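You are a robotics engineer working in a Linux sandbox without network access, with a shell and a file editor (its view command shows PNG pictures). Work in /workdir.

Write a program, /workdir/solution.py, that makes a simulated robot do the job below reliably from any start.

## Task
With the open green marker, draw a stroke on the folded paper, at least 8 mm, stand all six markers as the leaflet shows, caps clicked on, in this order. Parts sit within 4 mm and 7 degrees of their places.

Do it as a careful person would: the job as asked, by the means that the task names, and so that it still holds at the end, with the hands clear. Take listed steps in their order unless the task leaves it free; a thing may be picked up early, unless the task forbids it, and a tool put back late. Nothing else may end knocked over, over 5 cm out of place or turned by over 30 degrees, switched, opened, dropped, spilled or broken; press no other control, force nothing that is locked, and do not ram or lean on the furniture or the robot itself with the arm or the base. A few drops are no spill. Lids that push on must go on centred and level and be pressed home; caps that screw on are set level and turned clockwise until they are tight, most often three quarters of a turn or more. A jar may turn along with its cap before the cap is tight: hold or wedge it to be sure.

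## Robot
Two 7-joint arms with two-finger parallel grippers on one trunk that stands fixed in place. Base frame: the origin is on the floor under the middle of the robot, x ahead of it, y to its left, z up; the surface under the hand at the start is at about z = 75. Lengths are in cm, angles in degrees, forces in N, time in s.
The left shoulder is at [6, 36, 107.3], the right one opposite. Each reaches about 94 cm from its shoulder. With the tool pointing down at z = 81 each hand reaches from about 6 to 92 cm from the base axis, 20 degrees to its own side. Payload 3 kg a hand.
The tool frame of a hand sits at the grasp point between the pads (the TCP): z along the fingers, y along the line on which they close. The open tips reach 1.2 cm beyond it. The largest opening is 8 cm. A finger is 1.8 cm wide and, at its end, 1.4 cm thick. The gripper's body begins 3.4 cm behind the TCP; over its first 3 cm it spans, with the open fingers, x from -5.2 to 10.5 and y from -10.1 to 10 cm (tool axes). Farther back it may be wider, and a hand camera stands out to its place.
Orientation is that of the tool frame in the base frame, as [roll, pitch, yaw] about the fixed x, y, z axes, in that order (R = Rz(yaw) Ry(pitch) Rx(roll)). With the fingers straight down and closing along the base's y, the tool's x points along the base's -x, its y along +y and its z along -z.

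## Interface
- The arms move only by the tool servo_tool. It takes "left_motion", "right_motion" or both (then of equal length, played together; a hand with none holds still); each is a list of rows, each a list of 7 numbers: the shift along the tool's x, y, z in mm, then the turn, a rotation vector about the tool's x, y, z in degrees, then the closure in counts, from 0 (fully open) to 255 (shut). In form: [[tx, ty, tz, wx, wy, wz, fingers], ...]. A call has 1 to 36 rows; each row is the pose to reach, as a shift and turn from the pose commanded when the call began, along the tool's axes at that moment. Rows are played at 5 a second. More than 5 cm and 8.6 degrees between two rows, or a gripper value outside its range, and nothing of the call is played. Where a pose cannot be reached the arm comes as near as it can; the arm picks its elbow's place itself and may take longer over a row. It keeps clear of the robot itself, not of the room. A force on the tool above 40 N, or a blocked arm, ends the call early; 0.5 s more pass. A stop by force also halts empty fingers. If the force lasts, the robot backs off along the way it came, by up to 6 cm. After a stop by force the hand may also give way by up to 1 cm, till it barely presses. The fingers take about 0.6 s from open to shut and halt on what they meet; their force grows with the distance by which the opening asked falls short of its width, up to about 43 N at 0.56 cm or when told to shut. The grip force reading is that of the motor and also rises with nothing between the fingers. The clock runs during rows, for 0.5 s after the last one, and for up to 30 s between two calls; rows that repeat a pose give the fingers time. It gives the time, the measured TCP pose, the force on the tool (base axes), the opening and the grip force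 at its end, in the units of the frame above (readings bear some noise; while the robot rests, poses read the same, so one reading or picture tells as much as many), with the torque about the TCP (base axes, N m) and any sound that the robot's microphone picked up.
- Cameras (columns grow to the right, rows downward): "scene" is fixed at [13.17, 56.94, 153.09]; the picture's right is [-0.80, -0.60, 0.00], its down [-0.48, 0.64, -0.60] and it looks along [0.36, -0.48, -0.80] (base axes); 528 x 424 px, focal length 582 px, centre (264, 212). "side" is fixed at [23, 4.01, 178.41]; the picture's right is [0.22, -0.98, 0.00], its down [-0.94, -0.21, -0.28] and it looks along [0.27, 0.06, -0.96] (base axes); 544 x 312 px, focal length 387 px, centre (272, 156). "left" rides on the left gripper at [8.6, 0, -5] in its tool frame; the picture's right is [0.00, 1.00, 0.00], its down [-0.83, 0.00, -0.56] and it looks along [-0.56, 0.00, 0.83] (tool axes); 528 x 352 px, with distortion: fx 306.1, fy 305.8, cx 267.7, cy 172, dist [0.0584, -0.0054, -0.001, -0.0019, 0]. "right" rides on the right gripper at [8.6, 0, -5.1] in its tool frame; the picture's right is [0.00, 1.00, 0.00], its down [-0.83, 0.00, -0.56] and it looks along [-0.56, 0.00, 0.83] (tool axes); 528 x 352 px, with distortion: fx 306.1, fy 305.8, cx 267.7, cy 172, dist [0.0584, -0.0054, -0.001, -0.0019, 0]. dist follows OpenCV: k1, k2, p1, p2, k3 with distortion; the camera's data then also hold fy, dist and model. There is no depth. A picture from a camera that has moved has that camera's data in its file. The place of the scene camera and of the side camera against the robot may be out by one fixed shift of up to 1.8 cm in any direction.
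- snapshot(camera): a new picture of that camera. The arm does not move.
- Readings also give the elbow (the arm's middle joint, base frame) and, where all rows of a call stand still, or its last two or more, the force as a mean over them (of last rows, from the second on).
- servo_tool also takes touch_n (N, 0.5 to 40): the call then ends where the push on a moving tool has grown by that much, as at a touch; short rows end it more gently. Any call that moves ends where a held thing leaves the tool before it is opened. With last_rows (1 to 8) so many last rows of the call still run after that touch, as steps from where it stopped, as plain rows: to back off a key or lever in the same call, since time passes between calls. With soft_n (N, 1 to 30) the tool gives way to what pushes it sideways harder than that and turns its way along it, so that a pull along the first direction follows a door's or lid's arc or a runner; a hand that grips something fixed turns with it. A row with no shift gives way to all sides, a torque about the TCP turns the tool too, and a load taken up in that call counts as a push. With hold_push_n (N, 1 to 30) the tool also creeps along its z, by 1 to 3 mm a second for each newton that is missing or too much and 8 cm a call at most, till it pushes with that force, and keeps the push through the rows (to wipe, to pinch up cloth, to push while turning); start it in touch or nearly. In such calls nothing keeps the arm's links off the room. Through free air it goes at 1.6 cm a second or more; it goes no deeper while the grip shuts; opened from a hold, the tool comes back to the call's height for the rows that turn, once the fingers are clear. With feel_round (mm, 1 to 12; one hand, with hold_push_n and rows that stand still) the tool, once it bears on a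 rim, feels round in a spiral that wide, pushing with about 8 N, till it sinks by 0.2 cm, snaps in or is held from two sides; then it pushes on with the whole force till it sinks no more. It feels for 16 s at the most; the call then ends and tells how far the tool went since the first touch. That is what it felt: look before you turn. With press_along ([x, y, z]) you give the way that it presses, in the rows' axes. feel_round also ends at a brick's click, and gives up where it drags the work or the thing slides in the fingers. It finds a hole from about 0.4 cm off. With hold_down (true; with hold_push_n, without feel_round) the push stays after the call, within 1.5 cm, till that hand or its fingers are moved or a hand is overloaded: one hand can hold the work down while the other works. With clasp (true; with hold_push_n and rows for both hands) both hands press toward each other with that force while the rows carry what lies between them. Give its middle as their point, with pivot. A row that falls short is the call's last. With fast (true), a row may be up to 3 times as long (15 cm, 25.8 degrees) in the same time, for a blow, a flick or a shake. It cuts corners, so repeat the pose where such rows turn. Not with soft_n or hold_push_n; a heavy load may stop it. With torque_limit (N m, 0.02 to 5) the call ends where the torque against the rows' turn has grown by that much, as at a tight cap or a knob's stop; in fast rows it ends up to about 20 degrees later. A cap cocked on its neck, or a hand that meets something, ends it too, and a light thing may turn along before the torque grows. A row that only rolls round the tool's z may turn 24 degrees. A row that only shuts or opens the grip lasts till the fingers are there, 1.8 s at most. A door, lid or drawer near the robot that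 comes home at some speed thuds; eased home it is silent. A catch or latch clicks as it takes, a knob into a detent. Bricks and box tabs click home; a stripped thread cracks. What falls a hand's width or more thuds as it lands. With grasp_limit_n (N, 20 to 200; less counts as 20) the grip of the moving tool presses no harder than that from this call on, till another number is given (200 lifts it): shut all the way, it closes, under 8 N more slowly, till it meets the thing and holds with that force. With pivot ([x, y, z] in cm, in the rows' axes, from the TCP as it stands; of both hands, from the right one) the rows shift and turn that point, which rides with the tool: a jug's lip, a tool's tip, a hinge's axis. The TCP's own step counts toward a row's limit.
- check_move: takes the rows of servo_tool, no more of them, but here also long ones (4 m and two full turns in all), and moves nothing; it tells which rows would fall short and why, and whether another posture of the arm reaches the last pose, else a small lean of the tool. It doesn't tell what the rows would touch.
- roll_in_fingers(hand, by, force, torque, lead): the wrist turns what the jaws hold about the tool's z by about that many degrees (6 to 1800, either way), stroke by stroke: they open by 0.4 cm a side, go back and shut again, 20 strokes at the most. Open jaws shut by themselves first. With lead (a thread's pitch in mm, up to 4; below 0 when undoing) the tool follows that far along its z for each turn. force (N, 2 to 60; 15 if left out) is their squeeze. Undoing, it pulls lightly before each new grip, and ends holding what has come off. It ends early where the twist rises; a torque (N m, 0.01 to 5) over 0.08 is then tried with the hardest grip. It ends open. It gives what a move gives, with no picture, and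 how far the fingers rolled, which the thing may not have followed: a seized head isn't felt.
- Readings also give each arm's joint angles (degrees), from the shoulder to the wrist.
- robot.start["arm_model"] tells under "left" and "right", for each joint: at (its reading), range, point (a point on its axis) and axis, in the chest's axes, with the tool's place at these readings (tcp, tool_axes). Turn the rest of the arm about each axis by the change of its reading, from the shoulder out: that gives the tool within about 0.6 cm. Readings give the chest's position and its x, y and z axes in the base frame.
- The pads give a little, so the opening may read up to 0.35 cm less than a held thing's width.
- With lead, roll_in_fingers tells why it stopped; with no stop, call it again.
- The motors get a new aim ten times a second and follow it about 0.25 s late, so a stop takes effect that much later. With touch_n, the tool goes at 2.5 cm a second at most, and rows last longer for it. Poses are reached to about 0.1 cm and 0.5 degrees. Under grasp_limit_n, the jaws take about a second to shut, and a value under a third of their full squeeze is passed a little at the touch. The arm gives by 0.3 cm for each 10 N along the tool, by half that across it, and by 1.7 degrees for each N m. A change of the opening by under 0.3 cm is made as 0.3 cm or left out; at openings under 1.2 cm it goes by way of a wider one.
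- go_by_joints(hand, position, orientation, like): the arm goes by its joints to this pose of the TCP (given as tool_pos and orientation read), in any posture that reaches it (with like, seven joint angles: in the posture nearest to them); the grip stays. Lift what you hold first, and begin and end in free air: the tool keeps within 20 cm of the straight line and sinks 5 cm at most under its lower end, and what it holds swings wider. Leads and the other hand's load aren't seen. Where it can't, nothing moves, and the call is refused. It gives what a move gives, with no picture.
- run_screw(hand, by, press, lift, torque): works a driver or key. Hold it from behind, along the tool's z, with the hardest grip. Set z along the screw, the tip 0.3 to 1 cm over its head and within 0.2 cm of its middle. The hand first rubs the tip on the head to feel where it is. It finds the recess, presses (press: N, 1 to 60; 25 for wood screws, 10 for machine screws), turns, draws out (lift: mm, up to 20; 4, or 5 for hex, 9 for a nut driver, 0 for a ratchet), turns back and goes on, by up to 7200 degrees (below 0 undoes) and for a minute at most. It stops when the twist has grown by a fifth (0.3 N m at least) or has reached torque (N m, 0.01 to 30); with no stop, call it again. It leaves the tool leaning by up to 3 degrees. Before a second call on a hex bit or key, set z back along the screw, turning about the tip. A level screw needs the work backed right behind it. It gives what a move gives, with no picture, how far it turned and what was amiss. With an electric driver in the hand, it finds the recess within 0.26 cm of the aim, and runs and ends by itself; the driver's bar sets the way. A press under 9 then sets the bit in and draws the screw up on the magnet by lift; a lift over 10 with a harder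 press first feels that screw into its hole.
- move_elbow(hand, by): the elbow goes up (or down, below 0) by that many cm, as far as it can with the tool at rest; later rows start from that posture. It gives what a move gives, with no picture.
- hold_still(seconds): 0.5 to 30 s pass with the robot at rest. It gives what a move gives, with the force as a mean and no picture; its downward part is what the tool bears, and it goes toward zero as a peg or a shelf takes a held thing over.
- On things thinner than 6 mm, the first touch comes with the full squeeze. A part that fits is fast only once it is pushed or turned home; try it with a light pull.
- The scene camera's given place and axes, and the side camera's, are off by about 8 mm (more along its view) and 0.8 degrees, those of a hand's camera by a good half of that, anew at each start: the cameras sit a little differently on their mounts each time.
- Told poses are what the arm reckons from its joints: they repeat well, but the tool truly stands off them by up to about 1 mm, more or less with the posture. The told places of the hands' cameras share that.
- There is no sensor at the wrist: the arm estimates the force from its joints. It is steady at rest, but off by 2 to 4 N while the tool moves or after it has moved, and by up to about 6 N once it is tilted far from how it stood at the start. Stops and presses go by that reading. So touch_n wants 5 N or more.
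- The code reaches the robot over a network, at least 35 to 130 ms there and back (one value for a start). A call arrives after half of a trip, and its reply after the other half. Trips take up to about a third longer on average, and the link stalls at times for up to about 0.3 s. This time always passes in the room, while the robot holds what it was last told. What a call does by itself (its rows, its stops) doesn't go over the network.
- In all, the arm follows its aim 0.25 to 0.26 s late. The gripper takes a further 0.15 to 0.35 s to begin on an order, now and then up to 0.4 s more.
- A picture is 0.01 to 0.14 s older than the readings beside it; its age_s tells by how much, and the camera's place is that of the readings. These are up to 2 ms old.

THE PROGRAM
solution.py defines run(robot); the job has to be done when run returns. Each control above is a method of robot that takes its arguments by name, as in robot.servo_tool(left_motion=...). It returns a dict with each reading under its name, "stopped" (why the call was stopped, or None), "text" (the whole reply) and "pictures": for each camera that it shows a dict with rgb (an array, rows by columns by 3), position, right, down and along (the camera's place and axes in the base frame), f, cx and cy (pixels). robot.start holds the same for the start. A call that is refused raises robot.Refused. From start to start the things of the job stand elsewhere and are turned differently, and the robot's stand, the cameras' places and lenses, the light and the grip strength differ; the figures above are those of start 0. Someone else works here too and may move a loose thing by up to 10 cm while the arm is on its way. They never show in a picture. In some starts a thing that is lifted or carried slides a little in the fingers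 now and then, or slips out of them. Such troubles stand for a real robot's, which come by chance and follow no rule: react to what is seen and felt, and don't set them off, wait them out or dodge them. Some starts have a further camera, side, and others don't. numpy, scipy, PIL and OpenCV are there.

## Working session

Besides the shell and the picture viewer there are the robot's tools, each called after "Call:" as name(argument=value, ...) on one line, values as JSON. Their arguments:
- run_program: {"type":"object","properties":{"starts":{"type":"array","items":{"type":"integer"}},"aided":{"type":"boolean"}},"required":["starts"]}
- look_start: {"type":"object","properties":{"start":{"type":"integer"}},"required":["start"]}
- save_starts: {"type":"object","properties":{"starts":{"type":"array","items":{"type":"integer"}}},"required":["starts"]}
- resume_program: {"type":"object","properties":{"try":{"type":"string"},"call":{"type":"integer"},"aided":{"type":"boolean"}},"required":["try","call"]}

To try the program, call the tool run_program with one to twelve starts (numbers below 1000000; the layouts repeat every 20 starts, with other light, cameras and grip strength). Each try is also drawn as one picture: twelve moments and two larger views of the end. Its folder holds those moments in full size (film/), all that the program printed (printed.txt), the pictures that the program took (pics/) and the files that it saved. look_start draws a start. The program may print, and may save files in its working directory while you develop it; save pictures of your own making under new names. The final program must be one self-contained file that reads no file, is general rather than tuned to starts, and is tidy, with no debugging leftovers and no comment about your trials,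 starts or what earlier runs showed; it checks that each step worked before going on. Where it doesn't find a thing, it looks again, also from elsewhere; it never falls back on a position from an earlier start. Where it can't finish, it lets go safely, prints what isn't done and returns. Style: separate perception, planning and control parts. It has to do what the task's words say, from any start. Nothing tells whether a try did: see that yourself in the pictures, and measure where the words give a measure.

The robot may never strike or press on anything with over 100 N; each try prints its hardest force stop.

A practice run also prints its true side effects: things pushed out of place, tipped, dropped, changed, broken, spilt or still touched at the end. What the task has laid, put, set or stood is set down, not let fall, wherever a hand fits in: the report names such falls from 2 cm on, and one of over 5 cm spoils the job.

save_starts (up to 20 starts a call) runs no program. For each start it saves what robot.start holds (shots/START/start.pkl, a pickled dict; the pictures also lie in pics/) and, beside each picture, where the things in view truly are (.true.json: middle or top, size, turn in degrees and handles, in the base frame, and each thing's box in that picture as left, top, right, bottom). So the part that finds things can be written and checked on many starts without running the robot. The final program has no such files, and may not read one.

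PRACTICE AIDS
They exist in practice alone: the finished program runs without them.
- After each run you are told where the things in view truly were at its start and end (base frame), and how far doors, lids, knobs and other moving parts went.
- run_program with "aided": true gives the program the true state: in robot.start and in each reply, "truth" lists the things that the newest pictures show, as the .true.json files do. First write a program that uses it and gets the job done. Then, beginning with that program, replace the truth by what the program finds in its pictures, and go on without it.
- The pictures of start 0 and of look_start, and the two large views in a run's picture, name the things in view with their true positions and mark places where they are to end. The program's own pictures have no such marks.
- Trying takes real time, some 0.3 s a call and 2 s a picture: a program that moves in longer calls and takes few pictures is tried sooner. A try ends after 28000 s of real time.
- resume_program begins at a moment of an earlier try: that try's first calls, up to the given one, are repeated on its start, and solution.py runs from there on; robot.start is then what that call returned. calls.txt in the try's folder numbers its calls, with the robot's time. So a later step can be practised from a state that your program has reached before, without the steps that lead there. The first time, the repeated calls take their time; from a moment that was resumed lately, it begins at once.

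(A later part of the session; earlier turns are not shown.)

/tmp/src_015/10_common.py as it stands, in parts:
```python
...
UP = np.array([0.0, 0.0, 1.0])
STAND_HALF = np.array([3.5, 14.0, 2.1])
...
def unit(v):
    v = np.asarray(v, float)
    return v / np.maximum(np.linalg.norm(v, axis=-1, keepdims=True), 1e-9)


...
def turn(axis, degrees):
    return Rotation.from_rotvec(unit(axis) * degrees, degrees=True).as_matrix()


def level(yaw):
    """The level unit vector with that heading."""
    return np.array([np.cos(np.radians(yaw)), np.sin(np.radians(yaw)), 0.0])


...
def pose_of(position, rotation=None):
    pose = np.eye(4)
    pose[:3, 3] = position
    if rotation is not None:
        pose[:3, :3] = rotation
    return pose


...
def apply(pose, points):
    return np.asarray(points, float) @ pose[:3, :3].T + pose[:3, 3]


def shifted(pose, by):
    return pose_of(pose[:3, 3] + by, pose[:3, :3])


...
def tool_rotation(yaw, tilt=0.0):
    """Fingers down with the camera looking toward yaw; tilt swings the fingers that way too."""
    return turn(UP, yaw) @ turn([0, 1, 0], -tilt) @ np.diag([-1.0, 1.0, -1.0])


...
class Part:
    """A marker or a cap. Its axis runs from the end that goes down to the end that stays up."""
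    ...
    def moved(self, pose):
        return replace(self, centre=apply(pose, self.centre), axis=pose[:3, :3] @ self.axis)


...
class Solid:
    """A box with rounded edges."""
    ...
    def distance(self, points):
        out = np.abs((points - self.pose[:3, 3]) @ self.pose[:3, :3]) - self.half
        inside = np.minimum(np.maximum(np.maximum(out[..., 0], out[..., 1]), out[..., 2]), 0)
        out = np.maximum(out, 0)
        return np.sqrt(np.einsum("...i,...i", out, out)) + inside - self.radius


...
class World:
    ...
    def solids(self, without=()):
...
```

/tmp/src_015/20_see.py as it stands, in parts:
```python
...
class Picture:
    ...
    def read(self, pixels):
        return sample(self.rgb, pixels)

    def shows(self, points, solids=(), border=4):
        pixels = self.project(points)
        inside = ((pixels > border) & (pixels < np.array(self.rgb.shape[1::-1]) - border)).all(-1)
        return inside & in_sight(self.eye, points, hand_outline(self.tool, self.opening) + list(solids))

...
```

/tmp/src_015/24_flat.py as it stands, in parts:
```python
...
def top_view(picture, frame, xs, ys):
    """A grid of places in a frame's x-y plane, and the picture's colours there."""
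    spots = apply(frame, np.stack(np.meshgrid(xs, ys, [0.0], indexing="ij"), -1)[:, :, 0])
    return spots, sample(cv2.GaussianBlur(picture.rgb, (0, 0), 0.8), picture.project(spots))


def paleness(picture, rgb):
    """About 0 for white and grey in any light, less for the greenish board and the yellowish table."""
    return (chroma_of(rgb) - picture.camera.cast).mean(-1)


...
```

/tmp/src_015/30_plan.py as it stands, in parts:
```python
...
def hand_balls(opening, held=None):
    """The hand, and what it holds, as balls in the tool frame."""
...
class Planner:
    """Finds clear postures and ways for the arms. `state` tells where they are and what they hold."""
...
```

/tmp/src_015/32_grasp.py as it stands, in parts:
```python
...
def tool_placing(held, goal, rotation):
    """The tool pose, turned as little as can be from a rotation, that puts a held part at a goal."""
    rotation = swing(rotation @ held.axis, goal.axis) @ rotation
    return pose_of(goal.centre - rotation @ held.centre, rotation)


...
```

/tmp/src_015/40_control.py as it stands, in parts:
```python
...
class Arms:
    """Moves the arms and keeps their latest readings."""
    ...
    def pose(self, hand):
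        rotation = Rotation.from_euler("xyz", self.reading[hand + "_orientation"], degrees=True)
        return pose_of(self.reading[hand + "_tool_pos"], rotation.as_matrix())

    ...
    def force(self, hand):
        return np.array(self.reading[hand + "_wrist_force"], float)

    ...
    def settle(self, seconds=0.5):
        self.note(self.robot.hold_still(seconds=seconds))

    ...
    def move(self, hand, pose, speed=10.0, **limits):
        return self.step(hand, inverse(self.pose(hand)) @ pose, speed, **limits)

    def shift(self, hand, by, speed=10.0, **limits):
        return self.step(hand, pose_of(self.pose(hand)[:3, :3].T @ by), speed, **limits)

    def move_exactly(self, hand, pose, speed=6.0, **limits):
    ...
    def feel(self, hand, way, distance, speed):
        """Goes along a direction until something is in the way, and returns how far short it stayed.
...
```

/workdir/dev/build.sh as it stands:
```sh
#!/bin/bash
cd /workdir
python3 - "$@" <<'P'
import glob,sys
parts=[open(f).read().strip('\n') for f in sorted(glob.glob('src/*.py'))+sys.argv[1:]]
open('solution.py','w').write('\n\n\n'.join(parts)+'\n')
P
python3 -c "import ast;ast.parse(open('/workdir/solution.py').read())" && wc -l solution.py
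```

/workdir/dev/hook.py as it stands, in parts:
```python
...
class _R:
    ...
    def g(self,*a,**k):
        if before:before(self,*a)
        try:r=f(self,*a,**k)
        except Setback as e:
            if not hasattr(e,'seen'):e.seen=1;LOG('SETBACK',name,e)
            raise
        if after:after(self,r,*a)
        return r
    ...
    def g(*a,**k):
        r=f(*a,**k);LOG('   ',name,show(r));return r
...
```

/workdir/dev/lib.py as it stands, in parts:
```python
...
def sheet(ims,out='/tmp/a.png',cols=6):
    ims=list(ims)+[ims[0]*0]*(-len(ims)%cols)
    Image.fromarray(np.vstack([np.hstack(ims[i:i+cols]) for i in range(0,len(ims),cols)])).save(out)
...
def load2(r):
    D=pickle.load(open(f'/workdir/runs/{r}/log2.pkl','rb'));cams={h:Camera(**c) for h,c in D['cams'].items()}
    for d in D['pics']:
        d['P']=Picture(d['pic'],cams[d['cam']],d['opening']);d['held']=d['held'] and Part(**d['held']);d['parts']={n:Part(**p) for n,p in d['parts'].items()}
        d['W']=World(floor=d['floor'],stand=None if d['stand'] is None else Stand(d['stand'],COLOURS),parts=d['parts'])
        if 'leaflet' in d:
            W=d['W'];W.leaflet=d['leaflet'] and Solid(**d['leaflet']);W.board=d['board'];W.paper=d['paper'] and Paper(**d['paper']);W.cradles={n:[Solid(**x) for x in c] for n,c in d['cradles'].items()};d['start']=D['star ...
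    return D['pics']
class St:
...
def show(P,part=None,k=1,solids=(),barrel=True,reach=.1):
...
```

```bash
cd /workdir && cat src/24_flat.py src/30_plan.py
```

```text
# ---- The paper, the stroke and the leaflet ----

def top_view(picture, frame, xs, ys):
    """A grid of places in a frame's x-y plane, and the picture's colours there."""
    spots = apply(frame, np.stack(np.meshgrid(xs, ys, [0.0], indexing="ij"), -1)[:, :, 0])
    return spots, sample(cv2.GaussianBlur(picture.rgb, (0, 0), 0.8), picture.project(spots))


def paleness(picture, rgb):
    """About 0 for white and grey in any light, less for the greenish board and the yellowish table."""
    return (chroma_of(rgb) - picture.camera.cast).mean(-1)


def spot_paper(picture, floor, solids):
    pitch = 0.2
    ticks = np.arange(-26, 26, pitch)
    spots, rgb = top_view(picture, pose_of(picture.on_level(picture.middle, floor)[0]), ticks, ticks)
    pale, seen = paleness(picture, cv2.GaussianBlur(rgb, (0, 0), 1.5)), picture.shows(spots, solids)
    board = np.median(pale[seen])
    for margin in (0.045, 0.03, 0.06, 0.075):
        mask = cv2.medianBlur((seen & (pale > board + margin)).astype(np.uint8), 5)
        mask = cv2.morphologyEx(mask, cv2.MORPH_OPEN, disc(9))
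        for contour in cv2.findContours(mask, cv2.RETR_EXTERNAL, cv2.CHAIN_APPROX_NONE)[0]:
            rim = spots[contour[:, 0, 1], contour[:, 0, 0], :2].astype(np.float32)
            middle, sides, yaw = cv2.minAreaRect(rim)
            if np.allclose(sorted(sides)[::-1], PAPER_SIZE, rtol=0.2) and cv2.contourArea(rim) > 0.8 * np.prod(sides):
                inside = cv2.fillPoly(np.zeros_like(mask), [contour], 1) > 0
                pose = pose_of([*middle, floor], turn(UP, yaw if sides[0] > sides[1] else yaw + 90))
                return Paper(pose, float(board + np.median(pale[inside])) / 2)
    return None


def is_paper(picture, paper, spot, solids):
    """Whether what shows round a spot looks like the paper on all sides."""
    ticks = np.linspace(-2.2, 2.2, 30)
    spots, rgb = top_view(picture, pose_of(spot, paper.pose[:3, :3]), ticks, ticks)
    seen = picture.shows(spots, solids)
    thirds = itertools.product(np.split(np.arange(30), 3), repeat=2)
    patches = [rgb[np.ix_(*part)][seen[np.ix_(*part)]] for part in thirds]
    votes = [paleness(picture, patch.mean(0)) > paper.paleness for patch in patches if len(patch) > 25]
    return len(votes) >= 3 and np.mean(votes) > 0.8


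def stroke_length(picture, spot, colour, solids):
    """The length of the longest thin mark of that colour near a spot on the paper."""
    pitch = 0.04
    ticks = np.arange(-2.5, 2.5, pitch)
    spots, rgb = top_view(picture, pose_of(spot), ticks, ticks)
    seen = picture.shows(spots, solids)
    if not seen.any():
        return 0.0
    tint = chroma_of(rgb) - np.median(chroma_of(rgb[seen]), axis=0)
    inked = seen & (tint @ unit(CHROMA[colour][0]) > np.maximum(0.2, 0.7 * np.linalg.norm(tint, axis=-1)))
    contours = cv2.findContours(inked.astype(np.uint8), cv2.RETR_EXTERNAL, cv2.CHAIN_APPROX_NONE)[0]
    sizes = [pitch * np.sort(cv2.minAreaRect(contour)[1]) for contour in contours]
    return max((length - width for width, length in sizes if 0.05 < width < 0.8), default=0.0)


def leaflet_room(foot, width):
    """The room taken by a leaflet that leans back from a lower edge along the pose's y."""
    return Solid(foot @ pose_of([0, 0, 0], turn([0, 1, 0], LEAFLET_LEAN)) @ pose_of([9.5, 0, 14]),
                 np.array([10, width / 2, 16.5]))


def spot_leaflet(picture, stand):
    """Finds the leaflet by its lower edge, where the yellowish table ends behind the stand."""
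    pitch, best, found = 0.5, 0.3, None
    xs, ys = np.arange(6, 36, pitch), np.arange(-42, 42, pitch)
    for yaw in np.arange(-30, 31, 1.0):
        frame = stand.pose @ pose_of([0, 0, -2 * STAND_HALF[2] - BOARD_THICKNESS], turn(UP, yaw))
        spots, rgb = top_view(picture, frame, xs, ys)
        blue, seen = chroma_of(rgb)[..., 1], picture.shows(spots)
        edge = np.where(seen[2:] & seen[:-2], 1.3 * ramp(blue[2:] - blue[:-2], 0.03, 0.13) - 0.3, 0)
        score = uniform_filter1d(edge, int(LEAFLET_WIDTH / pitch), axis=1, mode="constant")
        i, j = np.unravel_index(score.argmax(), score.shape)
        if score[i, j] > best:
            best, found = score[i, j], leaflet_room(frame @ pose_of([xs[i + 1], ys[j], 0]), LEAFLET_WIDTH + 6)
    return found
# ======================================================================================
# Planning
# ======================================================================================

FREE_AIR = 1.5
MOST_STRAIN = 7.5


def box_points(low, high, step):
    """Points on the faces of a box."""
    ticks = [np.linspace(a, b, max(2, int(np.ceil((b - a) / step)) + 1)) for a, b in zip(low, high)]
    grid = np.stack(np.meshgrid(*ticks, indexing="ij"), -1).reshape(-1, 3)
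    return grid[(np.isclose(grid, low) | np.isclose(grid, high)).any(1)]


def balls(points, radius):
    points = np.asarray(points, float)
    return np.column_stack([points, np.full(len(points), radius)])


PALM = np.vstack([
    balls(box_points([-1.8, -10.0, -11.5], [1.8, 10.0, -3.7], 1.7), 0.6),
    balls(box_points([-5.2, -1.8, -9.0], [-2.8, 1.8, -4.9], 1.8), 0.4),
    balls([[9.5, 0, -6.9]], 2.7),
    balls([[4.0, 0, -9.4], [6.2, 0, -8.6]], 1.3),
    balls([[0, 0, -14.5], [0, 0, -20.0], [0, 0, -25.0]], 5.6),
    balls([[0, 6.5, -14.0], [0, -6.5, -13.0]], 3.8)])
FINGER = np.vstack([
    balls(box_points([-0.9, 0.0, -0.9], [0.9, 1.4, FINGER_REACH], 1.0), 0.0),
    balls([[x, y, z] for x in (-0.8, 0.8) for y, z in ((1.7, -1.9), (2.3, -2.9))], 0.3)])


def hand_balls(opening, held=None):
    """The hand, and what it holds, as balls in the tool frame."""
    finger = FINGER + [0, opening / 2, 0, 0]
    found = [PALM, finger, finger * [1, -1, 1, 1]]
    if held is not None:
        found.append(balls(held.at(np.linspace(0.6, held.length - 0.7, int(held.length))), RADIUS))
    return np.vstack(found)


class Kinematics:
    """Forward and inverse kinematics of one arm, for many postures at once."""
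    LEVER = 25.0

    def __init__(self, model, chest):
        self.rest = np.array(model["at"], float)
        self.low, self.high = np.array(model["range"], float).T
        self.points = apply(chest, model["point"])
        self.axes = unit(np.array(model["axis"]) @ chest[:3, :3].T)
        rotation = Rotation.from_matrix(np.array(model["tool_axes"]).T).as_matrix()
        self.tool = chest @ pose_of(model["tcp"], rotation)
        self.cross = np.array([np.cross(np.eye(3), a) for a in self.axes])

    def forward(self, q):
        """Tool poses, and a point on and the direction of each joint's axis."""
        by = np.radians(np.atleast_2d(q) - self.rest)[..., None, None]
        turns = np.eye(3) + np.sin(by) * self.cross + (1 - np.cos(by)) * (self.cross @ self.cross)
        links = np.tile(np.eye(4), turns.shape[:2] + (1, 1))
        links[..., :3, :3] = turns
        links[..., :3, 3] = self.points - np.einsum("njab,jb->nja", turns, self.points)
        for j in range(1, 7):
            links[:, j] = links[:, j - 1] @ links[:, j]
        points = np.einsum("njab,jb->nja", links[..., :3, :3], self.points) + links[..., :3, 3]
        return links[:, 6] @ self.tool, points, np.einsum("njab,jb->nja", links[..., :3, :3], self.axes)

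    def jacobian(self, q):
        tools, points, axes = self.forward(q)
        columns = np.concatenate([np.cross(axes, tools[:, None, :3, 3] - points), self.LEVER * axes], -1)
        return tools, columns.transpose(0, 2, 1)

    def solve(self, poses, q, rounds=15, relax=0, rows=6):
        """Damped least squares from q. In the first `relax` rounds the joints leave their limits."""
        q = np.array(np.atleast_2d(q), float)
        for k in range(rounds):
            tools, jac = self.jacobian(q)
            twist = Rotation.from_matrix(poses[..., :3, :3] @ tools[:, :3, :3].transpose(0, 2, 1))
            error = np.hstack([poses[..., :3, 3] - tools[:, :3, 3], self.LEVER * twist.as_rotvec()])
            error, jac = error[:, :rows], jac[:, :rows]
            miss = np.linalg.norm(error, axis=1)
            if k >= relax and miss.max() < 0.02:
                break
            drift = -0.5 * ((2 * q - self.low - self.high) / (self.high - self.low)) ** 5 * (k < relax)
            wanted = error * (12 / np.maximum(miss, 12))[:, None] - np.einsum("nij,nj->ni", jac, drift)
            gram = jac @ jac.transpose(0, 2, 1) + np.eye(rows) * (0.2 + np.minimum(miss, 10))[:, None, None]
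            step = np.einsum("nij,ni->nj", jac, np.linalg.solve(gram, wanted[..., None])[..., 0]) + drift
            q = np.clip(q + np.degrees(step), self.low + 4, self.high - 4)
        return q, miss < 0.06

    def strain(self, q):
        """How awkward postures are: near a joint's limit, near a singularity, or with a low elbow."""
        q = np.atleast_2d(q)
        room = np.minimum(q - self.low, self.high - q)
        weakest = np.linalg.svd(self.jacobian(q)[1], compute_uv=False)[:, -1]
        elbow = self.forward(q)[1][:, 3, 2] - self.points[0, 2]
        return (4 * (np.maximum(0, 1 - room / 25) ** 2).sum(1) + 6 * np.maximum(0, 1 - weakest / 7) ** 2
                + 2 * np.maximum(0, 1 - elbow / 14) ** 2 + (q[:, 2] / 100) ** 2 + (q[:, 0] / 140) ** 2)


class Planner:
    """Finds clear postures and ways for the arms. `state` tells where they are and what they hold."""

    def __init__(self, start, world, state):
        chest = pose_of(start["chest position"], Rotation.from_matrix(np.array(start["chest axes"]).T).as_matrix())
        self.arms = {hand: Kinematics(start["arm_model"][hand], chest) for hand in HANDS}
        self.world = world
        self.state = state
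        self.random = np.random.default_rng(0)

    def shape(self, hand):
        return hand_balls(self.state.opening(hand), self.state.held[hand])

    def arm_solids(self, hand):
        tools, points, _ = self.arms[hand].forward(self.state.joints(hand))
        tool, points = tools[0], points[0]
        found = [rod(points[0] - 30 * UP, points[0], 11), rod(points[0], points[3], 11), rod(points[3], points[4], 11),
                 rod(apply(tool, [0, 0, -26]), apply(tool, [0, 0, -14]), 7),
                 Solid(tool @ pose_of([0, 0, -8]), np.array([2, 10, 4]), 1.5),
                 Solid(tool @ pose_of([3, 0, -7]), np.array([8, 1.5, 2]), 1.5),
                 Solid(tool @ pose_of([0, 0, -1]), np.array([1, 2 + self.state.opening(hand) / 2, 2]), 1.5)]
        if self.state.held[hand] is not None:
            held = self.state.held[hand].moved(tool)
            found.append(rod(held.foot, held.top, 2))
        return found

    def gap(self, centres, radii, solids, floor):
        """The least room round each set of balls."""
        least = (centres[..., 2] - radii - floor).min(-1)
        middle = centres.mean((0, 1))
        spread = (np.linalg.norm(centres - middle, axis=-1) + radii).max()
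        for solid in solids:
            if solid.distance(middle) < spread + 4:
                least = np.minimum(least, (solid.distance(centres) - radii).min(-1))
        return least

    def hand_gap(self, poses, shape, without=(), floor=None, more=()):
        poses = np.reshape(poses, (-1, 4, 4))
        centres = shape[:, :3] @ poses[:, :3, :3].transpose(0, 2, 1) + poses[:, None, :3, 3]
        return self.gap(centres, shape[:, 3], self.world.solids(without) + list(more),
                        self.world.floor if floor is None else floor)

    def arm_gap(self, hand, q, more=()):
        tools, points, axes = self.arms[hand].forward(q)
        elbow, wrist = points[:, 3], points[:, 4]
        back = axes[:, 4] * np.sign(np.einsum("ni,ni->n", axes[:, 4], elbow - wrist))[:, None]
        centres = np.stack([elbow, wrist + 28 * back, wrist + 19 * back, wrist]
                           + [wrist + k * back + s * axes[:, 5] for k in (0, 9) for s in (-7.5, 7.5)], 1)
        radii = np.array([12, 8, 9, 7, 6.5, 6.5, 6, 6])
        room = self.gap(centres, radii, self.world.solids() + list(more), self.world.floor)
        trunk = rod(self.arms[hand].points[0] - 30 * UP, self.arms[hand].points[0], 11)
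        rim = np.array([[11, 0, -7, 1], [0, 10, -7, 1], [0, -10, -7, 1], [-5, 0, -7, 1], [0, 0, -29, 1]])
        own = trunk.distance(np.einsum("nij,kj->nki", tools[:, :3], rim)).min(1) - 2
        return np.minimum(room, np.minimum(own, trunk.distance(wrist) - 8))

    def room(self, hand, q, shape):
        other = self.arm_solids(OTHER[hand])
        return np.minimum(self.arm_gap(hand, q, other),
                          self.hand_gap(self.arms[hand].forward(q)[0], shape, more=other))

    def posture(self, hand, poses, near=None, more=()):
        """The best posture at the first pose from which the arm can go on through the others.

        Returns its cost and its joint angles, or None.
        """
        arm = self.arms[hand]
        near = self.state.joints(hand) if near is None else near
        spread = self.random.uniform(-1, 1, (28, 7)) * [55, 30, 45, 20, 140, 50, 150]
        seeds = np.vstack([near, near + spread[:5] * 0.3, [15, 25, 0, 125, 0, 60, -45] + spread[5:]])
        first, good = arm.solve(poses[0], seeds, rounds=45, relax=28)
        first = q = first[good]
        cost = np.zeros(len(q))
        for pose in poses:
            if not len(q):
                return None
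            before = q
            q, good = arm.solve(pose, q)
            good &= (self.arm_gap(hand, q, more) > 0.5) & (np.abs(q - before).max(1) < 60)
            cost = np.maximum(cost, arm.strain(q))
            first, q, cost = first[good], q[good], cost[good]
        if not len(q):
            return None
        cost = cost + np.linalg.norm((first - near) * [1, 1, 1, 1, 0.8, 0.8, 0.4], axis=1) / 200
        return float(cost.min()), first[np.argmin(cost)]

    def route(self, hand, goal):
        """Postures that lead to the goal by straight, clear joint moves; a load stays low."""
        arm, shape = self.arms[hand], self.shape(hand)
        ends = np.array([self.state.joints(hand), goal])
        a, b = arm.forward(ends)[0][:, :3, 3]
        need = min(FREE_AIR, self.room(hand, ends, shape).min()) - 0.4
        stray = 12.0 if self.state.held[hand] is None else 4.0
        count = int(np.clip(np.abs(ends[1] - ends[0]).max() / 5 + norm(b - a) / 2.5, 6, 60))
        t = np.linspace(0, 1, count)[:, None]
        hump = np.minimum(1, 5 * np.minimum(t, 1 - t))
        for back, rise in ((0, 0), (0, 4), (7, 3), (0, 9), (8, 9), (0, 15), (10, 15), (-8, 12), (5, 24)):
            line = np.tile(np.eye(4), (count, 1, 1))
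            line[:, :3, 3] = a + t * (b - a) + hump * [-back, 0, rise]
            path = arm.solve(line, ends[0] + t * (ends[1] - ends[0]), rows=3)[0]
            path[[0, -1]] = ends
            if self.room(hand, path, shape).min() >= need and np.abs(np.diff(path, axis=0)).max() < 35:
                return self.shorten(hand, path, shape, need, stray)
        return None

    def shorten(self, hand, path, shape, need, stray):
        arm = self.arms[hand]
        line = arm.forward(path)[0][:, :3, 3]
        stops, i = [], 0
        while i < len(path) - 1:
            j = len(path) - 1
            while j > i + 1:
                cut = np.linspace(path[i], path[j], j - i + 1)
                at = arm.forward(cut)[0][:, :3, 3]
                if (np.linalg.norm(at - line[i:j + 1], axis=1).max() < stray
                        and at[:, 2].min() > min(at[0, 2], at[-1, 2]) - 3
                        and self.room(hand, cut, shape).min() >= need):
                    break
                j = i + max(1, int((j - i) * 0.7))
            stops.append(path[j])
            i = j
        return stops

    def headroom(self, pose, shape):
        """How far the hand has to rise from a pose to be in free air, or None if that way is blocked."""
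        rises = np.arange(0.0, 22.0, 1.5)
        gaps = self.hand_gap([shifted(pose, r * UP) for r in rises], shape)
        free = np.flatnonzero(gaps >= FREE_AIR + 0.5)
        if not len(free) or gaps[:free[0] + 1].min() < min(0.3, gaps[0] - 0.1):
            return None
        return rises[free[0]]

    def approach(self, hand, poses, shape, more=()):
        """The way down to the first pose: its cost, the posture in free air, and how far it then sinks."""
        rise = self.headroom(poses[0], shape)
        found = rise is not None and self.posture(hand, [shifted(poses[0], rise * UP), *poses], more=more)
        return (*found, rise) if found and found[0] < MOST_STRAIN else None
```

```bash
cd /workdir && cat > /tmp/a.py <<'E'
exec(open('/workdir/dev/lib.py').read())
L=load2('015_start33');A=load2('015_start24')
ims=[show(L[i]['P']) for i in (32,35)]+[show(A[i]['P']) for i in (23,24)]
sheet(ims,cols=2)
d=A[24];W=d['W'];P=d['P'];paper=W.paper
ticks = np.linspace(-2.2, 2.2, 30)
sol=[p.solid for p in W.parts.values()]+[d['held'].moved(d['tool']).solid]
spots, rgb = top_view(P, pose_of(paper.pose[:3,3], paper.pose[:3, :3]), ticks, ticks)
seen = P.shows(spots, sol)
print(paper.paleness,paper.pose)
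for part in itertools.product(np.split(np.arange(30), 3), repeat=2):
    pa=rgb[np.ix_(*part)][seen[np.ix_(*part)]];print(spots[np.ix_(*part)].mean((0,1)),len(pa),len(pa) and (paleness(P,pa.mean(0)),pa.mean(0)))
for i in (34,35):print(L[i]['joints'],L[i]['tool'][:3,3])
E
python3 /tmp/a.py; sed -n 134,146p runs/015_start33/calls.txt; ls runs/015_start33 runs/015_start33/film
```

```text
-0.03662731885910034 [[ 1.    0.    0.   62.68]
 [ 0.    1.    0.   -6.03]
 [ 0.    0.    1.   75.87]
 [ 0.    0.    0.    1.  ]]
[61.16 -7.55 75.87] 100 (np.float64(-0.039658155441284176), array([54.29, 64.92, 74.75], dtype=float32))
[61.16 -6.03 75.87] 100 (np.float64(-0.009914007186889645), array([50.87, 60.16, 72.88], dtype=float32))
[61.16 -4.51 75.87] 100 (np.float64(-0.0050898456573486295), array([53.3 , 62.61, 76.11], dtype=float32))
[62.68 -7.55 75.87] 90 (np.float64(-0.021006908416748044), array([72.35, 83.56, 96.65], dtype=float32))
[62.68 -6.03 75.87] 90 (np.float64(-0.010788049697875973), array([50.83, 60.13, 72.72], dtype=float32))
[62.68 -4.51 75.87] 90 (np.float64(4.116058349609708e-05), array([ 81.84,  92.87, 110.23], dtype=float32))
[64.2  -7.55 75.87] 0 0
[64.2  -6.03 75.87] 0 0
[64.2  -4.51 75.87] 0 0
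{'left': array([ 16.1,  -2.1,  -9.8, 150.8,   3.1,  57.3,   4.2]), 'right': array([  5. , -42.4, -17.2, 154.1, -12.3,  67.5,  -3.4])} [38.61 31.59 88.19]
{'left': array([-11.5, -17.5,  25.5, 138.2,  12.6,  87.1,   6.9]), 'right': array([  5. , -42.4, -17.2, 154.1, -12.3,  67.5,  -3.4])} [ 38.16  24.52 103.91]
134 197.6 s hold_still
135 197.7 s snapshot
136 201.0 s servo_tool
137 204.1 s go_by_joints
138 205.4 s go_by_joints
139 207.0 s servo_tool
140 208.2 s servo_tool
141 209.9 s servo_tool
142 213.3 s go_by_joints
143 214.4 s hold_still
144 214.4 s snapshot
145 217.3 s go_by_joints
146 218.4 s hold_still
runs/015_start33:
calls.txt
debug.txt
film
film.png
log2.pkl
pics
printed.txt
solution.py

runs/015_start33/film:
00_0s.png
01_18s.png
02_31s.png
03_53s.png
04_72s.png
05_87s.png
06_108s.png
07_121s.png
08_148s.png
09_175s.png
10_198s.png
11_229s.png
```

View /tmp/a.png

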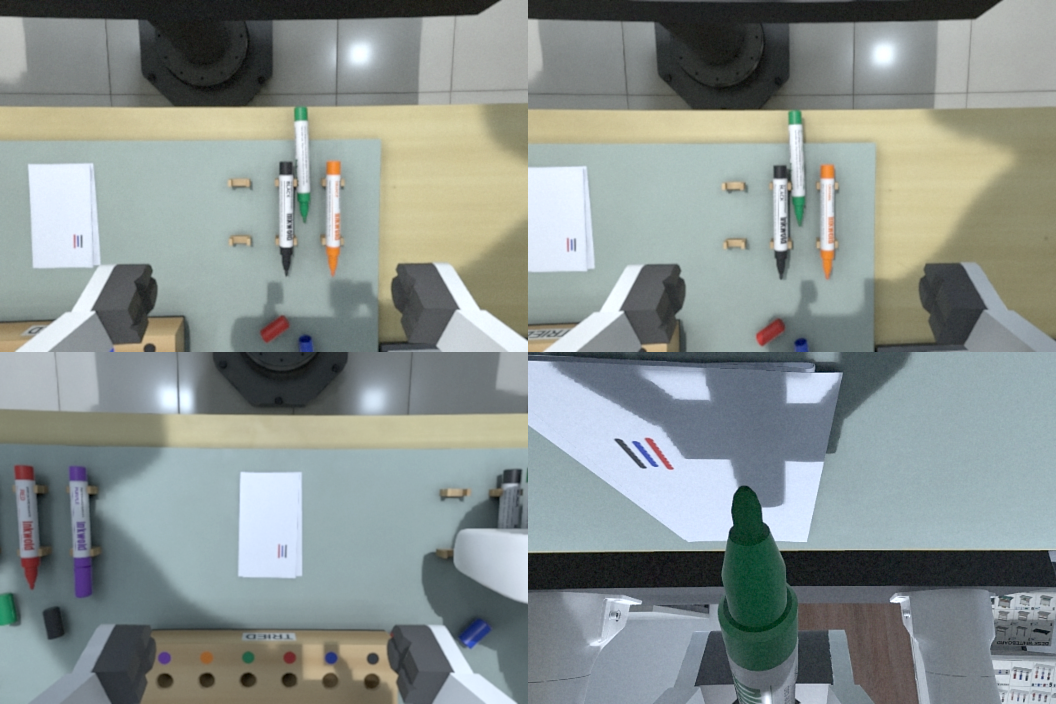

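```bash
cd /workdir && cat > /tmp/a.py <<'E'
exec(open('/workdir/dev/lib.py').read())
A=load2('015_start24')
for i in (24,30):
    d=A[i];W=d['W'];pl=Planner(d['start'],W,St(d['joints']))
    sh=hand_balls(1.5)
    for dz in (0,-1,-2,-3):
        c=apply(shifted(d['tool'],dz*UP),sh[:,:3]);g=W.solids()[-2].distance(c)-sh[:,3]
        print(i,dz,d['tool'][:3,3],'gap to stand',g.min().round(2),sh[g.argmin()],c[g.argmin()],'floor',(c[:,2]-sh[:,3]).min()-W.floor)
E
python3 /tmp/a.py; python3 dev/rep.py 015_start21 015_start26 015_start29 015_start37 | cut -c1-200 | grep -v -e standing -e hollow
cat > solution.py <<'E'
import numpy as np
def run(robot):
    s=robot.start
    for k in s:
        if k.startswith(('left_t','left_o','left_j','left_e','right_t')):print(k,s[k])
    print(s.get('arm_model',{}).get('left',{}).get('range'))
    p=np.array(s['left_tool_pos']);o=s['left_orientation']
    for tgt in ([32.2,24.4,81.5],[32.2,24.4,84.5],[32.2,24.4,88],[34,24.4,81.5],list(p+[0,0,1])):
        try:
            r=robot.go_by_joints(hand='left',position=[float(x) for x in tgt],orientation=o,like=s['left_joint angles']);print(tgt,'ok',r['left_joint angles'])
        except robot.Refused as e:print(tgt,e)
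E
```

```text
24 0 [58.51 -5.98 82.25] gap to stand 23.57 [  1.8 -10.   -3.7   0.6] [62.16  4.03 84.11] floor 3.4736046438111288
24 -1 [58.51 -5.98 82.25] gap to stand 23.27 [  1.8 -10.   -3.7   0.6] [62.16  4.03 83.11] floor 2.4736046438111288
24 -2 [58.51 -5.98 82.25] gap to stand 23.02 [  1.8 -10.   -3.7   0.6] [62.16  4.03 82.11] floor 1.4736046438111288
24 -3 [58.51 -5.98 82.25] gap to stand 22.81 [  1.8 -10.   -3.7   0.6] [62.16  4.03 81.11] floor 0.47360464381112877
30 0 [52.74 -3.84 82.2 ] gap to stand 21.65 [  1.8 -10.   -3.7   0.6] [56.41  6.16 84.06] floor 3.4645593507025296
30 -1 [52.74 -3.84 82.2 ] gap to stand 21.33 [  1.8 -10.   -3.7   0.6] [56.41  6.16 83.06] floor 2.4645593507025296
30 -2 [52.74 -3.84 82.2 ] gap to stand 21.06 [  1.8 -10.   -3.7   0.6] [56.41  6.16 82.06] floor 1.4645593507025296
30 -3 [52.74 -3.84 82.2 ] gap to stand 20.83 [  1.8 -10.   -3.7   0.6] [56.41  6.16 81.06] floor 0.4645593507025296
== 015_start21 169 end real 1437.10
 stroke ['1.96'] loose .96 .94 .95 .73 .95 .98 .88 .98 .82 .97 .92 .91 .87 .90 .80 | pre .86 .87 .84 .82 .86 .87 .84 .85 .55 .77 .93 1.00 .79 .97 .75
 heard snap:19.3 snap:14.1 snap:16.6 snap:17.4 snap:19.2 | in 0.04 0.06 -0.05 0.06 -0.01 0.02 0.04 0.07 0.13 0.23 0.04 | touches 0 | find_stand 4 lay 0
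     72   93.8 p22 FAULT part green marker [-0.68  0.06  0.  ]
     76  101.8 p23 SETBACK take the green marker is no longer where it was
    102  142.2 p29 FAULT paper [-1.83 -7.46  0.  ]
    108  150.5 p30 SETBACK draw the paper is no longer where it was
    176  266.0 p42 FAULT drop <orange marker [ 44.6  -15.75  89.1 ] [0.001, -0.004, 1.0]>
    178  269.6 p42 SETBACK bring fault
    205  313.5 p47 FAULT stand [5.33 0.82 0.  ]
    213  329.7 p49 FAULT drop <orange marker [ 50.52 -28.15  90.58] [-0.183, -0.265, 0.947]>
    215  333.3 p49 SETBACK bring fault
    318  508.3 p72 FAULT drop <blue marker [44.22 -8.85 87.84] [0.32, 0.323, 0.891]>
    320  512.3 p72 SETBACK bring fault
== 015_start26 166 end real 1385.62
 stroke ['1.96'] loose .95 .96 .97 .97 .98 .84 .94 .93 .89 .88 .79 .99 .91 .94 .76 | pre .00 .87 .89 .92 .92 .59 .83 .77 .84 .86 .90 .96 .89 .82 .75
 heard thud:- thud:- snap:22.7 snap:19.1 snap:15.6 snap:18. snap:23.6 | in 0.05 -0.02 0.06 -0.03 0.01 0.00 0.06 0.06 0.04 0.02 0.05 | touches 0 | find_stand 4 lay 0
     73   96.1 p22 FAULT part green marker [ 1.65 -2.1   0.  ]
     77  104.3 p23 SETBACK take the green marker is no longer where it was
    106  147.2 p29 FAULT paper [ 3.07 -0.64  0.  ]
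    352  565.6 p77 FAULT drop <purple marker [ 43.71 -15.33  85.36] [0.87, 0.129, 0.477]>
    354  569.2 p77 SETBACK bring fault
    427  691.9 p93 FAULT drop <green cap [45.48 -8.72 93.09] [0.455, 0.341, 0.822]>
    428  694.1 p93   .. servo_tool heard: thud
    429  695.9 p93 SETBACK bring fault
    465  763.0 p100 FAULT drop <green cap [47.92 -4.43 91.55] [0.307, -0.758, 0.576]>
    466  765.2 p100   .. servo_tool heard: thud
    467  766.8 p100 SETBACK bring fault
    561  921.0 p118 FAULT stand [-3.54  2.4   0.  ]
== 015_start29 160 end real 1401.14
 stroke ['2.00'] loose .90 .66 .98 .97 .97 .77 .98 .82 .94 .90 .92 .92 .92 .86 .76 | pre .85 .78 .84 .89 .88 .91 .75 .74 .91 .81 .97 .86 .95 .79
 heard snap:29.5 snap:22.3 snap:16.6 snap:13.4 snap:17.3 | in 0.05 0.04 -0.07 -0.05 0.03 0.10 0.06 0.02 -0.02 -0.03 0.03 | touches 2 | find_stand 4 lay 0
     83  115.4 p23 FAULT paper [3.17 4.38 0.  ]
     89  124.7 p24 SETBACK draw the paper is no longer where it was
    108  157.9 p27 FAULT stand [-5.68 -3.63  0.  ]
    130  194.9 p32 FAULT drop <green marker [59.75 -6.25 89.38] [0.0, -0.003, 1.0]>
    132  198.8 p32 SETBACK bring fault
    188  286.0 p44 FAULT part orange marker [ 0.57 -3.14  0.  ]
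    263  419.6 p58 FAULT drop <blue marker [59.74  2.75 89.55] [-0.002, -0.003, 1.0]>
    265  423.6 p58 SETBACK bring fault
    415  675.5 p90 FAULT drop <purple marker [ 58.62 -20.51  85.17] [0.812, 0.096, 0.576]>
    417  679.2 p90 SETBACK bring fault
== 015_start37 161 end real 1438.57
 stroke ['1.93'] loose .93 .92 .63 .83 .94 .88 .71 .96 .88 .96 .93 .82 .90 .80 | pre .80 .79 .90 .82 .87 .85 .55 .87 .90 .99 .98 .98 .81 .81
 heard snap:23.4 snap:17.3 snap:20.3 snap:20.4 snap:14.8 | in 0.09 2.86 0.16* 0.07 0.02 2.92 -0.03* 0.15 2.01 0.16* 0.17 0.14 0.10 0.18 | touches 7 | find_stand 4 lay 0
     87  116.7 p24 FAULT paper [ 1.31 -1.83  0.  ]
    104  146.0 p26 FAULT drop <green marker [53.74 -8.11 87.68] [0.864, -0.018, 0.502]>
    106  149.9 p26 SETBACK bring fault
    134  197.6 p31 FAULT drop <green marker [54.74 -9.87 89.  ] [0.002, 0.001, 1.0]>
    136  201.2 p31 SETBACK bring fault
    208  313.2 p45 FAULT stand [2.34 0.57 0.  ]
    530  831.2 p110 FAULT part orange cap [ 0.03 -0.63  0.  ]
    534  837.0 p111 SETBACK take the orange cap is no longer where it was
```

Call:
resume_program(try="015_start33", call=138)

```text
start 33: the program ran to its end; ended at 212 s after 5 calls; force stops 0; side effects: none; picture: runs/016_start33/film.png
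truly, at the start (base frame, cm): open green marker middle [42.4, 17.0, 77.5], turned -90.0 degrees; folded paper middle [42.0, -3.9, 76.0], its own corners [[35.7, -0.3, 75.9], [35.7, -7.4, 76.1], [48.1, -7.7, 76.1], [48.1, 0.0, 75.9]], 40% lying open; open black marker middle [42.4, 22.5, 77.5], turned -90.0 degrees; open blue marker middle [42.4, -36.0, 77.5], turned -90.0 degrees; open red marker middle [42.4, -30.5, 77.5], turned -90.0 degrees; open orange marker middle [42.4, 28.0, 77.5], turned -90.0 degrees; capped purple marker middle [42.7, -25.0, 77.5], turned -90.0 degrees; loose black cap middle [58.1, -21.5, 76.7], turned -69.0 degrees; loose blue cap middle [59.0, 25.0, 76.7], turned -82.0 degrees; loose red cap middle [56.0, 21.1, 76.7], turned 35.0 degrees; loose green cap middle [60.0, -30.5, 76.7], turned -42.0 degrees; loose orange cap middle [53.9, -38.9, 76.7], turned -1.0 degrees; marker stand middle [58.0, -4.0, 78.0], turned -90.0 degrees; trying board middle [49.0, -4.0, 76.3], turned -90.0 degrees
truly, at the end (base frame, cm): open green marker middle [36.2, 24.5, 76.7], turned 92.0 degrees; folded paper middle [42.0, -3.9, 76.0], its own corners [[35.7, -0.3, 75.9], [35.7, -7.4, 76.1], [48.1, -7.7, 76.1], [48.1, 0.0, 75.9]], 40% lying open; open black marker middle [42.4, 22.5, 77.5], turned -90.0 degrees; open blue marker middle [42.4, -36.0, 77.5], turned -90.0 degrees; open red marker middle [42.4, -30.5, 77.5], turned -90.0 degrees; open orange marker middle [42.4, 28.0, 77.5], turned -90.0 degrees; capped purple marker middle [42.7, -25.0, 77.5], turned -90.0 degrees; loose black cap middle [58.1, -21.5, 76.7], turned -69.0 degrees; loose blue cap middle [59.0, 25.0, 76.7], turned -82.0 degrees; loose red cap middle [56.0, 21.1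, 76.7], turned 35.0 degrees; loose green cap middle [60.0, -30.5, 76.7], turned -42.0 degrees; loose orange cap middle [53.9, -38.9, 76.7], turned -1.0 degrees; trying board middle [49.0, -4.0, 76.3], turned -90.0 degrees; marker stand middle [58.0, -4.0, 78.0], turned -90.0 degrees; small whiteboard middle [68.5, 50.0, 75.4], turned -87.0 degrees
left_tool_pos [32.09, 26.87, 80.27]
left_orientation [-159.9, 1.1, 19.9]
left_joint angles [-59.9, 15.0, 75.8, 163.7, -51.9, 39.2, -94.9]
left_elbow [18.0, 40.8, 137.3]
right_tool_pos [38.02, -43.99, 108.0]
[[-164.0, 164.0], [-99.0, 99.0], [-164.0, 164.0], [6.0, 174.0], [-164.0, 164.0], [-33.0, 179.0], [-209.0, 119.0]]
[32.2, 24.4, 81.5] ok [-61.2, 15.2, 82.4, 162.3, -46.7, 41.8, -94.8]
[32.2, 24.4, 84.5] ok [-84.0, 17.4, 106.6, 163.3, -42.9, 47.2, -98.0]
[32.2, 24.4, 88] ok [-79.4, 49.6, 101.1, 160.3, -60.9, 75.6, -85.1]
[34, 24.4, 81.5] ok [-56.8, 16.6, 77.0, 159.5, -47.3, 43.4, -96.0]
[np.float64(32.09), np.float64(26.87), np.float64(81.27)] ok [-68.5, 13.3, 85.3, 164.5, -48.1, 39.5, -97.8]
```

```bash
cd /workdir && cat > /tmp/a.py <<'E'
exec(open('/workdir/dev/lib.py').read())
A=load2('015_start24')
for i in (24,30):
    d=A[i];W=d['W'];S=Solid(shifted(W.stand.pose, -UP * STAND_HALF[2]), STAND_HALF)
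    sh=hand_balls(1.5)
    for dz in (0,-1,-3):
        c=apply(shifted(d['tool'],dz*UP),sh[:,:3]);g=S.distance(c)-sh[:,3]
        print(i,dz,'gap to stand',g.min().round(2),sh[g.argmin()],c[g.argmin()])
E
python3 /tmp/a.py
cat > /tmp/slope.py <<'E'
def LOG(*a):pass
def run(robot):
    arms=Arms(robot);arms.closure['left']=255.;h='left';arms.settle()
    held=Part('open','green',np.array([-.5,0,.06]),unit([.993,0,-.115]))
    way=level(0)
    def pen(p,s):
        ax=turn(np.cross(UP,way),s)@way
        return tool_placing(held,replace(held,centre=np.array(p)-ax*6.9,axis=ax),tool_rotation(180))
    for y,s in ((-1.5,32),(-3,27),(-4.5,23),(-6,19)):
        arms.move_exactly(h,pen([55.5,y,77.9],s),3.)
        arms.feel(h,-UP,2.08,.8);print(s,arms.force(h))
        arms.shift(h,-2.2*way,1.);arms.shift(h,2*UP,2.)
    arms.move(h,pen([60,1,81],32),4.);arms.settle()
    robot.snapshot(camera='left')
E
dev/build.sh /tmp/slope.py
```

```text
24 0 gap to stand -0.73 [ 9.5  0.  -6.9  2.7] [70.25 -5.97 82.04]
24 -1 gap to stand -1.73 [ 9.5  0.  -6.9  2.7] [70.25 -5.97 81.04]
24 -3 gap to stand -3.49 [ 9.5  0.  -6.9  2.7] [70.25 -5.97 79.04]
30 0 gap to stand 2.65 [ 9.5  0.  -6.9  2.7] [64.48 -3.86 82.03]
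30 -1 gap to stand 2.37 [ 9.5  0.  -6.9  2.7] [64.48 -3.86 81.03]
30 -3 gap to stand 2.28 [ 9.5  0.  -6.9  2.7] [64.48 -3.86 79.03]
2178 solution.py
```

Call:
resume_program(try="015_start24", call=130)

```text
start 24: the program ran to its end; ended at 257 s after 23 calls; force stops 4, the hardest at 113 N; side effects: tm green is still touched; picture: runs/017_start24/film.png
truly, at the start (base frame, cm): open green marker middle [57.4, 17.0, 77.5], turned -90.0 degrees; folded paper middle [57.0, -3.9, 76.0], its own corners [[50.7, -0.3, 75.9], [50.7, -7.4, 76.1], [63.1, -7.7, 76.1], [63.1, -0.1, 75.9]], 40% lying open; open black marker middle [57.4, 22.5, 77.5], turned -90.0 degrees; open blue marker middle [57.4, -36.0, 77.5], turned -90.0 degrees; open red marker middle [57.4, -30.5, 77.5], turned -90.0 degrees; open orange marker middle [57.4, 28.0, 77.5], turned -90.0 degrees; capped purple marker middle [57.7, -25.0, 77.5], turned -90.0 degrees; loose black cap middle [68.3, -28.9, 76.7], turned -82.0 degrees; loose blue cap middle [69.5, 20.2, 76.7], turned 47.0 degrees; loose red cap middle [70.4, 12.4, 76.7], turned -21.0 degrees; loose green cap middle [66.6, -34.0, 76.7], turned -83.0 degrees; loose orange cap middle [75.6, -39.0, 76.7], turned -21.0 degrees; marker stand middle [73.0, -4.0, 78.0], turned -90.0 degrees; trying board middle [64.0, -4.0, 76.3], turned -90.0 degrees; marker stand leaflet middle [95.4, 7.5, 88.3], turned -84.0 degrees; small whiteboard middle [83.5, 50.0, 75.4], turned -87.0 degrees
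truly, at the end (base frame, cm): open green marker middle [54.2, 1.0, 84.7], turned -90.0 degrees; folded paper middle [57.0, -3.9, 76.0], its own corners [[50.7, -0.3, 75.9], [50.7, -7.4, 76.1], [63.1, -7.7, 76.1], [63.1, -0.1, 75.9]], 40% lying open; open black marker middle [57.4, 22.5, 77.5], turned -90.0 degrees; open blue marker middle [57.4, -36.0, 77.5], turned -90.0 degrees; open red marker middle [57.4, -30.5, 77.5], turned -90.0 degrees; open orange marker middle [57.4, 28.0, 77.5], turned -90.0 degrees; capped purple marker middle [57.8, -25.0, 77.5], turned -90.0 degrees; loose black cap middle [68.3, -28.9, 76.7], turned -82.0 degrees; loose blue cap middle [69.5, 20.1, 76.7], turned 47.0 degrees; loose red cap middle [70.4, 12.4, 76.7], turned -20.0 degrees; loose green cap middle [66.6, -34.0, 76.7], turned -83.0 degrees; loose orange cap middle [75.6, -39.0, 76.7], turned -21.0 degrees; trying board middle [64.0, -4.0, 76.3], turned -90.0 degrees; marker stand middle [73.9, -4.0, 78.0], turned -88.0 degrees; marker stand leaflet middle [95.4, 7.5, 88.3], turned -84.0 degrees
32 [-1.7  1.6  4.3]
27 [0.  0.4 1.6]
23 [ 0.5 -0.9  0.6]
19 [-1.1 -0.3  0.3]
```

```bash
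cd /workdir && dev/build.sh dev/hook.py; ls runs/017_start24/pics; python3 -c "
from PIL import Image;import glob
f=sorted(glob.glob('runs/017_start24/pics/*left.png'))[-1];Image.open(f).resize((1056,704),Image.BICUBIC).save('/tmp/a.png')"
```

```text
2237 solution.py
185_left.json
185_left.png
```

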